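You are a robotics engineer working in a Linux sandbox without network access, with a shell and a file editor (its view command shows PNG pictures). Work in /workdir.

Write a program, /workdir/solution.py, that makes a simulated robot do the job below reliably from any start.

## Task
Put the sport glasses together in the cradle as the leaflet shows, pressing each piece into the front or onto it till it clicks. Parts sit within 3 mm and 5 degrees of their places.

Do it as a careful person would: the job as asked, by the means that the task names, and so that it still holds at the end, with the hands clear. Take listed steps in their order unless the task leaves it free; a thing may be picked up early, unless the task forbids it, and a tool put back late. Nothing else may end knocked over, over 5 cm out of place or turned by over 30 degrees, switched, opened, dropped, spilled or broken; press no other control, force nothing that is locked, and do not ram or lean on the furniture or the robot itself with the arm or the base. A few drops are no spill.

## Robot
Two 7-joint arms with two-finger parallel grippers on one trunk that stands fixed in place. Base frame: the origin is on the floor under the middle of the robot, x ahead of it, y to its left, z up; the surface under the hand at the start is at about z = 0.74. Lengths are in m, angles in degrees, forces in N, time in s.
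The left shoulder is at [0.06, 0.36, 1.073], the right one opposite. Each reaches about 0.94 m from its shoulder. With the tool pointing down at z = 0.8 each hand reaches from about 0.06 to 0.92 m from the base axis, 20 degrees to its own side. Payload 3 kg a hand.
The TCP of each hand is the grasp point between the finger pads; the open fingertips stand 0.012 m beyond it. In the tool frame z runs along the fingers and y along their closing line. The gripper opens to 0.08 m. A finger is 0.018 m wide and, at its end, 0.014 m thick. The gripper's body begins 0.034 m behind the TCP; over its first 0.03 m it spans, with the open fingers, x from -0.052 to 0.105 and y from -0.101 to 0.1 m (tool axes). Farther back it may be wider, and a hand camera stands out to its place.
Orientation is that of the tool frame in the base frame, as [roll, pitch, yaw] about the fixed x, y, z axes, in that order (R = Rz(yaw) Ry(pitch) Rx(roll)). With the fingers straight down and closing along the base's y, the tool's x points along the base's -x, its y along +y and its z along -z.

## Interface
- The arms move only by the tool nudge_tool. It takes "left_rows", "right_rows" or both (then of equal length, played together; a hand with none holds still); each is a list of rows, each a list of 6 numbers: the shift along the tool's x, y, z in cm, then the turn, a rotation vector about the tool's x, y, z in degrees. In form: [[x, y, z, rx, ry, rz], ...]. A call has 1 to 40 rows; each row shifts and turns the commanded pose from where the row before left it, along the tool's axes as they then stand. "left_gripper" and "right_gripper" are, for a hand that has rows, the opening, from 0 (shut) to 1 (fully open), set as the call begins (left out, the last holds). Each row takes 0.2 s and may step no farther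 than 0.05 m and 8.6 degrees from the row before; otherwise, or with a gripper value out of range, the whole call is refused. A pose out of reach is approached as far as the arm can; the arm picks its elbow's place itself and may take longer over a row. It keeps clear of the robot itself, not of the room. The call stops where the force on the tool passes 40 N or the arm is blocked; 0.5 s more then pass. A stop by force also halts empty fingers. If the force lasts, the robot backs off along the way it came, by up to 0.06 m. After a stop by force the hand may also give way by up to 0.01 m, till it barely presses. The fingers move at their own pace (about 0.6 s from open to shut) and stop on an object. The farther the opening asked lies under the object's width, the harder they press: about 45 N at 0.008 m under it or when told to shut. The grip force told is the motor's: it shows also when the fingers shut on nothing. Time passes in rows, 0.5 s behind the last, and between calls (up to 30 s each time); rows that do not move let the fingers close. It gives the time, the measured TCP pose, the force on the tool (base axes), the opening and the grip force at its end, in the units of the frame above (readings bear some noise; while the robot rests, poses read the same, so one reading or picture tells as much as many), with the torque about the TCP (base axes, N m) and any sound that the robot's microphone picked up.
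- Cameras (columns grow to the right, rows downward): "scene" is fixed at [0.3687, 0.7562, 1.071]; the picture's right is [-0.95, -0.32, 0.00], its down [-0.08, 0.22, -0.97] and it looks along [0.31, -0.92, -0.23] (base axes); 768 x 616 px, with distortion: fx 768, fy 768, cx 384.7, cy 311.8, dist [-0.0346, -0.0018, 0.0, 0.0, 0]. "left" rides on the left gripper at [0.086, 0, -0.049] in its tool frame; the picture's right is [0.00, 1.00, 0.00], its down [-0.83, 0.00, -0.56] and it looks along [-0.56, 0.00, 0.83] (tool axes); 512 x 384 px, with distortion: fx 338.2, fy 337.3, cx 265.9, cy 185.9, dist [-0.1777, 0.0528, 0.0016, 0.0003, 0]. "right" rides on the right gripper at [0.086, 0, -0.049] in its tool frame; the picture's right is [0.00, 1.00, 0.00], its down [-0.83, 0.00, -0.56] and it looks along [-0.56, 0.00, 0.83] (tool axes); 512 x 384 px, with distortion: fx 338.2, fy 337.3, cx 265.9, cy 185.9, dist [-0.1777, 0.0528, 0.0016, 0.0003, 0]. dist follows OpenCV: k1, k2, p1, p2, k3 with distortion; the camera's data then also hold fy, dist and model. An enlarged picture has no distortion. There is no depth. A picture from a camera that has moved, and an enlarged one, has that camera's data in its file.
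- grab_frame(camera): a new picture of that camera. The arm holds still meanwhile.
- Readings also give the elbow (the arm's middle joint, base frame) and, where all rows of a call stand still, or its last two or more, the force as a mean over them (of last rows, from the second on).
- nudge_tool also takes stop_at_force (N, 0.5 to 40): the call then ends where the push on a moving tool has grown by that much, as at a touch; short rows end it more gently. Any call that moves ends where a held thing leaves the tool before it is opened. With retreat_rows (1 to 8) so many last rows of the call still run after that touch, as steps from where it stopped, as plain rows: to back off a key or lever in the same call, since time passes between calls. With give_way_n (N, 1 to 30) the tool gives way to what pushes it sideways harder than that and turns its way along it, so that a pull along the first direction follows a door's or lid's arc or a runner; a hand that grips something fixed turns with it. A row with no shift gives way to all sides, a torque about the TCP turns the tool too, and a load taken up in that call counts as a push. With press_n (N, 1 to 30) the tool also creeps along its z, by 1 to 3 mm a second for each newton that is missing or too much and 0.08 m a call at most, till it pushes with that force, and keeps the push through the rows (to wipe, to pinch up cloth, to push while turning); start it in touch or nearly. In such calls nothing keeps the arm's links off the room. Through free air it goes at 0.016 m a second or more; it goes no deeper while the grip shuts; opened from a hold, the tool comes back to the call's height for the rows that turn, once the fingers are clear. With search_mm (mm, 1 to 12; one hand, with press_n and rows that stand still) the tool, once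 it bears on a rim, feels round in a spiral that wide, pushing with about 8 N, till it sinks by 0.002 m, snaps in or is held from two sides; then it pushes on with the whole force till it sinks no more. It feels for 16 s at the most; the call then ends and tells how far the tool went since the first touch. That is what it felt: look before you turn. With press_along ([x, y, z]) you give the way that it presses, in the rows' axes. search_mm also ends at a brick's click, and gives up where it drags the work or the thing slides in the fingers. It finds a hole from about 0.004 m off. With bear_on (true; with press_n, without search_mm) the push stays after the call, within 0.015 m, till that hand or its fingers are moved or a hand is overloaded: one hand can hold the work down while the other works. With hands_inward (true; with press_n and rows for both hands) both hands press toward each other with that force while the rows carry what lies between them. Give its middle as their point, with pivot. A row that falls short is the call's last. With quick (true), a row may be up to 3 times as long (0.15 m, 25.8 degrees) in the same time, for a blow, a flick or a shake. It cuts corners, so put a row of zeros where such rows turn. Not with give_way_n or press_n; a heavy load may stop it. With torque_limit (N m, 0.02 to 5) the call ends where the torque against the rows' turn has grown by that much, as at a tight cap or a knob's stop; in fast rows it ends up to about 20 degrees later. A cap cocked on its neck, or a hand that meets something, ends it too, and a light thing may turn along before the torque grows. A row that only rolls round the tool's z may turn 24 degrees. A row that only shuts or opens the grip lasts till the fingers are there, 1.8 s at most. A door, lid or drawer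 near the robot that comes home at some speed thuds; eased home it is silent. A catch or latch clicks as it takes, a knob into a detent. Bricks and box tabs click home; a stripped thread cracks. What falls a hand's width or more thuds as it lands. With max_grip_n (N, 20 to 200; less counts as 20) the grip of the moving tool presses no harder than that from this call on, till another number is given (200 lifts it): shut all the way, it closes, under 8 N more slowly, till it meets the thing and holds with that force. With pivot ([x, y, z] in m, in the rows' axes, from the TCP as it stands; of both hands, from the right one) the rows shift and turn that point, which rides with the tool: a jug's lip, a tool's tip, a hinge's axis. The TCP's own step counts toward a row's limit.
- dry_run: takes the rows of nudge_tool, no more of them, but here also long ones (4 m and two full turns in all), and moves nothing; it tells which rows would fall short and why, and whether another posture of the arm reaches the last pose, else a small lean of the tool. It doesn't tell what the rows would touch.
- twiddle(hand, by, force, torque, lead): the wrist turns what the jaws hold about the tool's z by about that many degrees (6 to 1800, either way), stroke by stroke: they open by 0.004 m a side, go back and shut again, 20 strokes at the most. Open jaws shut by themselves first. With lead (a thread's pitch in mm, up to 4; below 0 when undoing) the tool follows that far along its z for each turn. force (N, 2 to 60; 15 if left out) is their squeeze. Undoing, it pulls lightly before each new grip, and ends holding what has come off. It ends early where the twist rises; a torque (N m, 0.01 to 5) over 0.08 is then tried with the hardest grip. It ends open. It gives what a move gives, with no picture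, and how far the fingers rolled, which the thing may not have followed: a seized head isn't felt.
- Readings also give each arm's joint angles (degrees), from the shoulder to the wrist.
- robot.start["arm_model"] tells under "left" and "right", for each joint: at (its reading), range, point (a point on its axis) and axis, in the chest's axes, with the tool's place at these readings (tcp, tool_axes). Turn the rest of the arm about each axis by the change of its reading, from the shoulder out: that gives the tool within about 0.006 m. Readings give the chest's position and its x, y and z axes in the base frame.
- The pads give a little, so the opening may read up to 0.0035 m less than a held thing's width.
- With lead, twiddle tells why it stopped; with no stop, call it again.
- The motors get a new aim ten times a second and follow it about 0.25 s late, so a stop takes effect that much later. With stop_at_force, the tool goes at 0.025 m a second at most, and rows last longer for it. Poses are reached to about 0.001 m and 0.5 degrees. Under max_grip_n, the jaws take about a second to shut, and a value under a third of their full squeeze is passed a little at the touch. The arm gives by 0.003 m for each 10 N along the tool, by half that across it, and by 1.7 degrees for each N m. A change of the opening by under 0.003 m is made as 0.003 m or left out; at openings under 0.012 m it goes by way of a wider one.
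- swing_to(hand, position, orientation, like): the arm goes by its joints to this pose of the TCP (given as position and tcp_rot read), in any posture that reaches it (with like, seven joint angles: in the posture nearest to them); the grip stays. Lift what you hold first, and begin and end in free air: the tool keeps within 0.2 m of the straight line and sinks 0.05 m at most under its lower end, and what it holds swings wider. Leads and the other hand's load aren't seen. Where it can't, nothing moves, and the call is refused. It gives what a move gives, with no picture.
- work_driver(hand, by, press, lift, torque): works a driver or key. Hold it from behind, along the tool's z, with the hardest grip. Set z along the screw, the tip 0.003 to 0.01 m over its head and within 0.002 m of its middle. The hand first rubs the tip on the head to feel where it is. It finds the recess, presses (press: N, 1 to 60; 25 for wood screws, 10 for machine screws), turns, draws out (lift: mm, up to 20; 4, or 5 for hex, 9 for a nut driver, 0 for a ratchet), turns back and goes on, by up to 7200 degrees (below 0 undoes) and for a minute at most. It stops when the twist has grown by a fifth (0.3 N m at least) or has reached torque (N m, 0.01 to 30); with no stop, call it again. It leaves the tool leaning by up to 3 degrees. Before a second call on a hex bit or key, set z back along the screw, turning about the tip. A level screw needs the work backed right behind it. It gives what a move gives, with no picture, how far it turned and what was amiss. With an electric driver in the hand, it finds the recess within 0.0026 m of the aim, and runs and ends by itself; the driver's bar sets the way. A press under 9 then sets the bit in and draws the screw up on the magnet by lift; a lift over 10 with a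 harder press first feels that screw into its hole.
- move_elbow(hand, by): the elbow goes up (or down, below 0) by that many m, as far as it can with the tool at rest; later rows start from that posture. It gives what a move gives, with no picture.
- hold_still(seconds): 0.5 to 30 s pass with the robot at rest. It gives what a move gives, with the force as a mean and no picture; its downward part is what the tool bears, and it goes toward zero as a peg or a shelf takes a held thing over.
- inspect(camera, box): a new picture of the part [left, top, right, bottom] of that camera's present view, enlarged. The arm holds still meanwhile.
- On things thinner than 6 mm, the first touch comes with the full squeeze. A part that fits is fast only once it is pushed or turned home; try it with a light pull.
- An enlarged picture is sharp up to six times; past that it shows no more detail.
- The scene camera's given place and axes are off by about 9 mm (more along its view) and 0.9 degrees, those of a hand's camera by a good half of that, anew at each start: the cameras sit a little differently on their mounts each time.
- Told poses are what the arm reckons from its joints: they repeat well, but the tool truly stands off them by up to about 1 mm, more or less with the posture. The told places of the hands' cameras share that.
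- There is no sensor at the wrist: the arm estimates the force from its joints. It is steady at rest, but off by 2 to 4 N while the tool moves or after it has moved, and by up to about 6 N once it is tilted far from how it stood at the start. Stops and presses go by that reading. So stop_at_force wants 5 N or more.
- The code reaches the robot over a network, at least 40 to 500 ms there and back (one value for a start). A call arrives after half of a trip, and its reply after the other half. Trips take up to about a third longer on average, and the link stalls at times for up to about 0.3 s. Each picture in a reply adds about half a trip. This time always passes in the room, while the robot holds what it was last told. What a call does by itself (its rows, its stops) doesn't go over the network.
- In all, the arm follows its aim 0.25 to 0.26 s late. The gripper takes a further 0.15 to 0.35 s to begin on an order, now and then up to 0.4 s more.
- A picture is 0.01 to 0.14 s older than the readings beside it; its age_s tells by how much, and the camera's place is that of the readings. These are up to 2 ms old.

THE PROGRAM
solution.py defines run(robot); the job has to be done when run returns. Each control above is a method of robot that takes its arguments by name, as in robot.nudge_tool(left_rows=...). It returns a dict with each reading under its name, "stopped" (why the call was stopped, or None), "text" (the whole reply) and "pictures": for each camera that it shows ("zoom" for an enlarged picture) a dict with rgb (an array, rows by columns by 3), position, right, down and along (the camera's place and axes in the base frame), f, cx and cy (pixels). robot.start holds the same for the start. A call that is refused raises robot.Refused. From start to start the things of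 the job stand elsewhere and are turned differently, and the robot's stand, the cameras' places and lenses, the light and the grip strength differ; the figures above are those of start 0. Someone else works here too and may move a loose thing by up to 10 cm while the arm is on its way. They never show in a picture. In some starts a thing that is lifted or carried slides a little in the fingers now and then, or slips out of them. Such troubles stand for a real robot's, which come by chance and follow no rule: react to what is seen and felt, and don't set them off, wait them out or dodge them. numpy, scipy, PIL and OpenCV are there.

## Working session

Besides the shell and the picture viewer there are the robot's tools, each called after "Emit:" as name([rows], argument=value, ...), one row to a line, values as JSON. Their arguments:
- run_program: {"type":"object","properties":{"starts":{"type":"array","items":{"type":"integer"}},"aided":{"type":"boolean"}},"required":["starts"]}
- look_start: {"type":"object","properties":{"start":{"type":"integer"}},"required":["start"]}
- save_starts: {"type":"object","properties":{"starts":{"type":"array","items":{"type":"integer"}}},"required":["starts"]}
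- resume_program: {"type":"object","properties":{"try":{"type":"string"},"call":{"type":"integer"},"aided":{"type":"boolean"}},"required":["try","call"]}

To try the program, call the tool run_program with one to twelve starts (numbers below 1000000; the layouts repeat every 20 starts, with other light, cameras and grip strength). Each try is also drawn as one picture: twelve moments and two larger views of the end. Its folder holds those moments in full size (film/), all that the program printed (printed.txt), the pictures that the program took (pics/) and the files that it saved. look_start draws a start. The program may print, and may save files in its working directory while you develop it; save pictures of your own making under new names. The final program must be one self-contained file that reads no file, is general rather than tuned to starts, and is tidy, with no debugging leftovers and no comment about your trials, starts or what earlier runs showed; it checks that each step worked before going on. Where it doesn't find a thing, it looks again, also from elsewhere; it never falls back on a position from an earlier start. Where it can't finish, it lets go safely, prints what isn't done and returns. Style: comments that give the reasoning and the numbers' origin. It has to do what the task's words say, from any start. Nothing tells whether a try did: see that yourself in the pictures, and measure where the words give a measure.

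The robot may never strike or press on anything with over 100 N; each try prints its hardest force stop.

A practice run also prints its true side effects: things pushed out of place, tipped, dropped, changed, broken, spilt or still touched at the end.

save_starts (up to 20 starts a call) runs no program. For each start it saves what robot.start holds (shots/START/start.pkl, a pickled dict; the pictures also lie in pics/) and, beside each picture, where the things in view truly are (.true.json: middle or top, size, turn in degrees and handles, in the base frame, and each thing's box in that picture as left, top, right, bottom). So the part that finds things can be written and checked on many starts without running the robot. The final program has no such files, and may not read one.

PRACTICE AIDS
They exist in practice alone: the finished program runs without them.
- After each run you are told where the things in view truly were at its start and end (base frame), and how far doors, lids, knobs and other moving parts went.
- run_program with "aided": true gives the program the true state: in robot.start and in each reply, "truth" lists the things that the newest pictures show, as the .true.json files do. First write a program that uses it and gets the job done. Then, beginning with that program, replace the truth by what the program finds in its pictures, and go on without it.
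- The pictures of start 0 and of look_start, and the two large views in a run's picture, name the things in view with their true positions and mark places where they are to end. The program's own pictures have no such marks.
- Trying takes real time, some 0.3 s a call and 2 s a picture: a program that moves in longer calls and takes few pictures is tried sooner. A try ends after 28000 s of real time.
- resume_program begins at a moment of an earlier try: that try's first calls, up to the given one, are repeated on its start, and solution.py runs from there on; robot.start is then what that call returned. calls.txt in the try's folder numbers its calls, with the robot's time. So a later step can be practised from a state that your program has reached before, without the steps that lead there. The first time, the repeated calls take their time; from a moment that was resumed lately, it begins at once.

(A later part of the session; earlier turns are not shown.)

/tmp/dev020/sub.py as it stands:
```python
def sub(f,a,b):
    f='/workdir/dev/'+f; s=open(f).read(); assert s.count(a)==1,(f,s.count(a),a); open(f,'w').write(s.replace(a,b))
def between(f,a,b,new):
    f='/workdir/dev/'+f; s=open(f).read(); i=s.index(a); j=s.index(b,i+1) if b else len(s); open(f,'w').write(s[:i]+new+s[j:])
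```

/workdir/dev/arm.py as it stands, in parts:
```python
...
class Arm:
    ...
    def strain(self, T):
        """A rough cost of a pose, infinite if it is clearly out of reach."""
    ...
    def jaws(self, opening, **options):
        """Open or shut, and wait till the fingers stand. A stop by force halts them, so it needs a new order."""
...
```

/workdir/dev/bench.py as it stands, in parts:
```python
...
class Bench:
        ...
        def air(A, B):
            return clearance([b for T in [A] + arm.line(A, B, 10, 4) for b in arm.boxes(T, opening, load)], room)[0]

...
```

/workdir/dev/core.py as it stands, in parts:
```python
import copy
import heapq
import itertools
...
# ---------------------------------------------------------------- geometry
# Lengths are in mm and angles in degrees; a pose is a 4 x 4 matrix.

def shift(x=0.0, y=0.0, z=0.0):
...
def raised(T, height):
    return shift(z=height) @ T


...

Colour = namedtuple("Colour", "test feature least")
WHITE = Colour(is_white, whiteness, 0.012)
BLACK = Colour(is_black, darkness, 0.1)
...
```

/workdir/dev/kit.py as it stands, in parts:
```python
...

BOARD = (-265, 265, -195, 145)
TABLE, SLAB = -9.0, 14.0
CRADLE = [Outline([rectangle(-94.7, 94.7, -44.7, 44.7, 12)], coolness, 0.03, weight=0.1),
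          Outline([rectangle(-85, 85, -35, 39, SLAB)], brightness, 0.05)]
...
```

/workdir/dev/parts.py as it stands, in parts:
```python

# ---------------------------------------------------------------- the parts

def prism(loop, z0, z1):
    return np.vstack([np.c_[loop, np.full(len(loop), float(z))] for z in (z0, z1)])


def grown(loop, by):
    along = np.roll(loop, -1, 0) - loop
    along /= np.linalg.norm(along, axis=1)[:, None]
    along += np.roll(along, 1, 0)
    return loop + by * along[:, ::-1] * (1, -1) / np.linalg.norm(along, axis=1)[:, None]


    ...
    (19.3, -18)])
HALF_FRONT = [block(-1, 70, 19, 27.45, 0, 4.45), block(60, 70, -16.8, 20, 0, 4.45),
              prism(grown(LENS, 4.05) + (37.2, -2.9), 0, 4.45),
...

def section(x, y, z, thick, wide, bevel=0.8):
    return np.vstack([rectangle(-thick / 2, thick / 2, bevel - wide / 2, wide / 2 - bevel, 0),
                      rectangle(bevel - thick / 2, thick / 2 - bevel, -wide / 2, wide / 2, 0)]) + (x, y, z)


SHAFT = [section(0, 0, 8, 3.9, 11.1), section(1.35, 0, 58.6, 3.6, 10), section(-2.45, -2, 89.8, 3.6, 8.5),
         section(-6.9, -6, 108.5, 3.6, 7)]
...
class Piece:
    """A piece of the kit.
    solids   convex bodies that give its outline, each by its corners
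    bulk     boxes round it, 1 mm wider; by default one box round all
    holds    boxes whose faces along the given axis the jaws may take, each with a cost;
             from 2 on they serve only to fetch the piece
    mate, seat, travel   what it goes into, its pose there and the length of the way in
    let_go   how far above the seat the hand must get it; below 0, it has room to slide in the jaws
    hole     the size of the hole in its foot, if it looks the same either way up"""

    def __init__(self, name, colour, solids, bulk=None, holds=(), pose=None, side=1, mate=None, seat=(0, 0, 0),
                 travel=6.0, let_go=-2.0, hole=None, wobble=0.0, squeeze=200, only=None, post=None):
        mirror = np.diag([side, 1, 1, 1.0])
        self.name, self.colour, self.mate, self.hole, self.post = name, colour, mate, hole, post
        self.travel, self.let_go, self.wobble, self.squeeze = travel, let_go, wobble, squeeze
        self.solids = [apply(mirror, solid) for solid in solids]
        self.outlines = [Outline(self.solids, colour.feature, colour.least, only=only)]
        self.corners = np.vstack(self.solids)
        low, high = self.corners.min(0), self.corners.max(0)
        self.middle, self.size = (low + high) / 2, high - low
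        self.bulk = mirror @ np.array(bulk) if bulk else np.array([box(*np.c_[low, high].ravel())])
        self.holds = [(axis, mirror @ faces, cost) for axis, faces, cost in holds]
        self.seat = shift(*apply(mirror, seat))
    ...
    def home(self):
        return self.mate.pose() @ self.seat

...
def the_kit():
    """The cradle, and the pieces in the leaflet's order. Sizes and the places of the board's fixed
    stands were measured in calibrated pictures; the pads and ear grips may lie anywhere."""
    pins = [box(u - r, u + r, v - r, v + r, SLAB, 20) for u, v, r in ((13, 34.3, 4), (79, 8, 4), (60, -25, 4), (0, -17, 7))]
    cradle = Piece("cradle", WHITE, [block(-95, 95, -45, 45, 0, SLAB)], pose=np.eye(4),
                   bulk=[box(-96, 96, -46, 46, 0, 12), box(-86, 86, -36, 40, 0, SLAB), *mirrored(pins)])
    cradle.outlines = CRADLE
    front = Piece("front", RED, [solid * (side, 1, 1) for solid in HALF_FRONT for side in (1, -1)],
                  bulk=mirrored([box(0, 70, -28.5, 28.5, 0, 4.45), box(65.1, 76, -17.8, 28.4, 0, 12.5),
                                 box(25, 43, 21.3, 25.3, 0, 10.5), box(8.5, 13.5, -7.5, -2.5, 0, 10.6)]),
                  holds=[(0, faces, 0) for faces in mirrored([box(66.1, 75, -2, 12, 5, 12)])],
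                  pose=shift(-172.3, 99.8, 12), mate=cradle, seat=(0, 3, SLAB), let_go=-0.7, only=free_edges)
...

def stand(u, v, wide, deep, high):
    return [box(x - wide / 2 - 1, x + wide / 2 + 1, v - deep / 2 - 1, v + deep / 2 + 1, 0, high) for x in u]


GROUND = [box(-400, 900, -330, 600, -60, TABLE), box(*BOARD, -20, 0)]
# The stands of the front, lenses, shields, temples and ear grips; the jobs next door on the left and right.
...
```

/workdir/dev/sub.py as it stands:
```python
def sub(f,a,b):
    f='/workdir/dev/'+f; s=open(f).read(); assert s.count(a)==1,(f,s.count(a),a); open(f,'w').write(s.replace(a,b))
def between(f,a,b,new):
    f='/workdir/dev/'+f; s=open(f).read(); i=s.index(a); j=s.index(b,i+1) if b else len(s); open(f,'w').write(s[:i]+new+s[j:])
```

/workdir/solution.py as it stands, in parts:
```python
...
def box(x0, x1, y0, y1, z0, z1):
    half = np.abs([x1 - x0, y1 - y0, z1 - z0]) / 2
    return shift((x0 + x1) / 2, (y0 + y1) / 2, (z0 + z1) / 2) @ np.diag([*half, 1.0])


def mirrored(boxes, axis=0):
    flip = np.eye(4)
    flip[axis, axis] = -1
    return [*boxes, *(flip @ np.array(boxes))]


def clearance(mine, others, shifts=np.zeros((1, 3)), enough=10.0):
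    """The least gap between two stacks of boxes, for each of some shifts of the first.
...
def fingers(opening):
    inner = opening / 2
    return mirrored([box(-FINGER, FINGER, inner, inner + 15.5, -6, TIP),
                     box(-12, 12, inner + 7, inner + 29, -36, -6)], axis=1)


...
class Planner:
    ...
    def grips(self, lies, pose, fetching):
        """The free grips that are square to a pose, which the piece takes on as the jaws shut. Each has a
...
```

```bash
cd /workdir; cp -r dev/bak22 /tmp/x 2>/dev/null; mkdir -p dev/bak26; for m in $(cat dev/mods); do cp dev/$m.py dev/bak26/; awk -v f=$m 'length>120{print f":"NR": "length": "$0}' dev/$m.py; done; python3 -m pyflakes --version
```

```text
arm:98: 121:             dip = math.acos(min((393 ** 2 + stretch ** 2 - 327 ** 2) / (786 * stretch), 1)) - math.atan2(z, level) + 0.21
parts:90: 124:     pins = [box(u - r, u + r, v - r, v + r, SLAB, 20) for u, v, r in ((13, 34.3, 4), (79, 8, 4), (60, -25, 4), (0, -17, 7))]
parts:111: 121:                               *((axis, end, 2) for axis in (1, 2) for end in mirrored([box(12, 21, -4, 4, -5.5, 5.5)]))],
bench:71: 121:         ways = [[raised(T, max(height - T[2, 3], 0)) for T in (arm.aim, goal)] for height in (0, 70, 110, 170, 230, 300)]
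job:71: 129:         likely = {"temple": (0, 0.3, 0, 1, 4, 0.3), "lens": (4, 0.5, 0.3, 1, 0.5, 2)}.get(piece.name, (0.3, 0.5, 1, 1, 0.3, 0.5))
job:172: 121:         ranked = [(cost + arm.strain(T) + 5 * (arm is not self.arm), arm, T) for cost, T in options for arm in self.arms]
job:213: 123:             if under.any() and all(clearance(T @ on @ np.array(fingers(0)), room)[0] > -0.5 for T in (lies, piece.home())):
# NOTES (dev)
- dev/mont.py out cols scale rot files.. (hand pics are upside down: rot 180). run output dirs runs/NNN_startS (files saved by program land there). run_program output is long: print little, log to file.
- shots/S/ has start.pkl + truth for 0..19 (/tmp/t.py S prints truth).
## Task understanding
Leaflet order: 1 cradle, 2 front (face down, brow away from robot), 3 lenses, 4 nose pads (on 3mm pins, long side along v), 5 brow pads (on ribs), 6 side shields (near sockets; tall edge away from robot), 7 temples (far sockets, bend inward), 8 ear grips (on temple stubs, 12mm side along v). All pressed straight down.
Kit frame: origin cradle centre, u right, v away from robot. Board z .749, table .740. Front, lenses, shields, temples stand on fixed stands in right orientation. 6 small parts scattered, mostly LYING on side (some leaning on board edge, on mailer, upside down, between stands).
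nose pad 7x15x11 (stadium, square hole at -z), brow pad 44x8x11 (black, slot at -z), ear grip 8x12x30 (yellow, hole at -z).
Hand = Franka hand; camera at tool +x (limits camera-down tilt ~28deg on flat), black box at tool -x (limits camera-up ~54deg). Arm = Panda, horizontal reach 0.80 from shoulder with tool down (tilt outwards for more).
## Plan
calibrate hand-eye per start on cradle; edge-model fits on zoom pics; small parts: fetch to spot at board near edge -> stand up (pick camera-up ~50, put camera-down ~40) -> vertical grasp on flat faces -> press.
dev/t.py S prints truth. Scatter repeats every 20 starts. Kit layout (mm, u,v): front centre(-172.5,99.5) z.761-.774; lenses (-227.5,-16.4)[goes to u<0 seat],(-142.7,-16.3) z.763-.765; shields bbox centre (142,13.7),(228,13.7) z.751-.792; temples bbox (147.5,93)[goes to u<0],(222.2,93) z.751-.881; board u+-265, v -195..145; cradle 190x90.
python3.13: No module named pyflakes
```

```bash
cd /workdir
cat > dev/final.sh <<'EOF'
#!/bin/bash
cd /workdir; for m in $(cat dev/mods); do cat dev/$m.py; done > solution.py; python3 -m py_compile solution.py
EOF
chmod +x dev/final.sh
cd dev; python3 - <<'EOF'
from sub import *
sub('core.py','import copy\n','''"""Put the sport glasses together in the cradle.

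The leaflet's order is: front (face down in the cradle), lenses, nose pads, brow pads, side shields,
temples, ear grips. Every piece goes in straight down, and counts as fitted only once it has clicked.

The seats catch a piece from about 1 mm off, but the cameras' told places are off by 5 mm. So each
hand's camera is first calibrated on the cradle, which also gives the kit's frame: x (or u) to the
right, y (or v) away from the robot, z up from the board. Things are measured by fitting the outlines
of their models to enlarged pictures, and anew right before each grip and each insertion, since
they may have been moved or have slid in the jaws. Pads and ear grips lie anywhere and on any side;
a planner finds the grips that set them upright and take them to their seats.

Lengths are in mm, angles in degrees and forces in N; a pose is a 4 x 4 matrix.
"""
import copy
''')
sub('core.py','''# Lengths are in mm and angles in degrees; a pose is a 4 x 4 matrix.
''','')
sub('arm.py','''            dip = math.acos(min((393 ** 2 + stretch ** 2 - 327 ** 2) / (786 * stretch), 1)) - math.atan2(z, level) + 0.21
''','''            at_wrist = math.acos(min((393 ** 2 + stretch ** 2 - 327 ** 2) / (2 * 393 * stretch), 1))
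            dip = at_wrist - math.atan2(z, level) + math.radians(12)
''')
sub('bench.py','''        ways = [[raised(T, max(height - T[2, 3], 0)) for T in (arm.aim, goal)] for height in (0, 70, 110, 170, 230, 300)]
''','''        ways = [[raised(T, max(height - T[2, 3], 0)) for T in (arm.aim, goal)]
                for height in (0, 70, 110, 170, 230, 300)]
''')
sub('job.py','''        likely = {"temple": (0, 0.3, 0, 1, 4, 0.3), "lens": (4, 0.5, 0.3, 1, 0.5, 2)}.get(piece.name, (0.3, 0.5, 1, 1, 0.3, 0.5))
''','''        likely = {"temple": (0, 0.3, 0, 1, 4, 0.3),
                  "lens": (4, 0.5, 0.3, 1, 0.5, 2)}.get(piece.name, (0.3, 0.5, 1, 1, 0.3, 0.5))
''')
sub('job.py','''        ranked = [(cost + arm.strain(T) + 5 * (arm is not self.arm), arm, T) for cost, T in options for arm in self.arms]
''','''        ranked = [(cost + arm.strain(T) + 5 * (arm is not self.arm), arm, T)
                  for cost, T in options for arm in self.arms]
''')
sub('job.py','''            if under.any() and all(clearance(T @ on @ np.array(fingers(0)), room)[0] > -0.5 for T in (lies, piece.home())):
''','''            tips = on @ np.array(fingers(0))
            if under.any() and all(clearance(T @ tips, room)[0] > -0.5 for T in (lies, piece.home())):
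''')
sub('parts.py','''    pins = [box(u - r, u + r, v - r, v + r, SLAB, 20) for u, v, r in ((13, 34.3, 4), (79, 8, 4), (60, -25, 4), (0, -17, 7))]
''','''    pins = [box(u - r, u + r, v - r, v + r, SLAB, 20)
            for u, v, r in ((13, 34.3, 4), (79, 8, 4), (60, -25, 4), (0, -17, 7))]
''')
sub('parts.py','''                              *((axis, end, 2) for axis in (1, 2) for end in mirrored([box(12, 21, -4, 4, -5.5, 5.5)]))],
''','''                              *itertools.product((1, 2), mirrored([box(12, 21, -4, 4, -5.5, 5.5)]), [2])],
''')
sub('parts.py','''# ---------------------------------------------------------------- the parts
''','''# ---------------------------------------------------------------- the parts
# Shapes and sizes are those of the kit, as measured in calibrated pictures. Each piece is drawn as it sits in the
# glasses, for their right side; the left one is its mirror image.
''')
sub('parts.py','''def grown(loop, by):
''','''def grown(loop, by):
    """A flat loop, widened all round."""
''')
sub('parts.py','''HALF_FRONT = [''','''# The brow bar, the outer bar, the rim round a lens, the end block with its two sockets, and the brow pad's rib.
HALF_FRONT = [''')
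sub('parts.py','''def section(x, y, z, thick, wide, bevel=0.8):
''','''def section(x, y, z, thick, wide, bevel=0.8):
    """A cut across a temple."""
''')
sub('parts.py','''SHAFT = [''','''# A temple is a tongue, a bent shaft and a stub for the ear grip; a side shield is a tongue and a plate.
SHAFT = [''')
sub('parts.py','''    hole     the size of the hole in its foot, if it looks the same either way up"""
''','''    hole     the size of the hole in its foot, if it looks the same either way up
    pose     its pose on the board's stand for it, which is where it is looked for first
    wobble   by how many degrees it can lean in the slot of that stand
    squeeze  the hardest grip on it
    only     the part of its outline that shows reliably
    post     the temple on whose end it sits"""
''')
sub('parts.py','''    """The cradle, and the pieces in the leaflet's order. Sizes and the places of the board's fixed
    stands were measured in calibrated pictures; the pads and ear grips may lie anywhere."""
''','''    """The cradle, and the pieces in the leaflet's order. A lens is held by its edge, gently so that it doesn't
    spring out, and let go above the ribs that the fingers can't pass. A temple is held by its straight stub."""
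''')
sub('parts.py','''def stand(u, v, wide, deep, high):
''','''def stand(u, v, wide, deep, high):
    """Boxes round a pair of stands, with 1 mm of air."""
''')
sub('parts.py','''GROUND = [''','''# The table and the board.
GROUND = [''')
sub('kit.py','''BOARD = (-265, 265, -195, 145)
TABLE, SLAB = -9.0, 14.0
CRADLE''','''# Measured in pictures and by touch: the board's edges about the cradle's middle, the heights of the table and of
# the white slab on the cradle, and the outlines of the cradle's grey plate and of that slab.
BOARD = (-265, 265, -195, 145)
TABLE, SLAB = -9.0, 14.0
CRADLE''')
sub('core.py','''Colour = namedtuple("Colour", "test feature least")
''','''# Each test lies about halfway between the plastic's colour and that of the wood round it.
Colour = namedtuple("Colour", "test feature least")
''')
EOF
./final.sh; cd ..; awk 'length>120' solution.py; grep -n -i -E "start [0-9]|run [0-9]|open\(|pickle|truth|debug|TODO" solution.py; wc solution.py; OMP_NUM_THREADS=1 timeout 300 python3 dev/smoke.py 2
```

```text
 1707 11256 86824 solution.py
```

```bash
cd /workdir/dev; python3 - <<'EOF'
from sub import *
sub('parts.py','''A lens is held by its edge, gently so that it doesn't
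    spring out, and let go above the ribs that the fingers can't pass. A temple is held by its straight stub."""''','''A thin lens is held gently by its edge, and let go
    above the rib that the fingers can't pass. A temple is held by its straight stub."""''')
EOF
./final.sh; cd ..; md5sum solution.py
```

```text
009c9150cb47fedff214682c45c81bbc  solution.py
```

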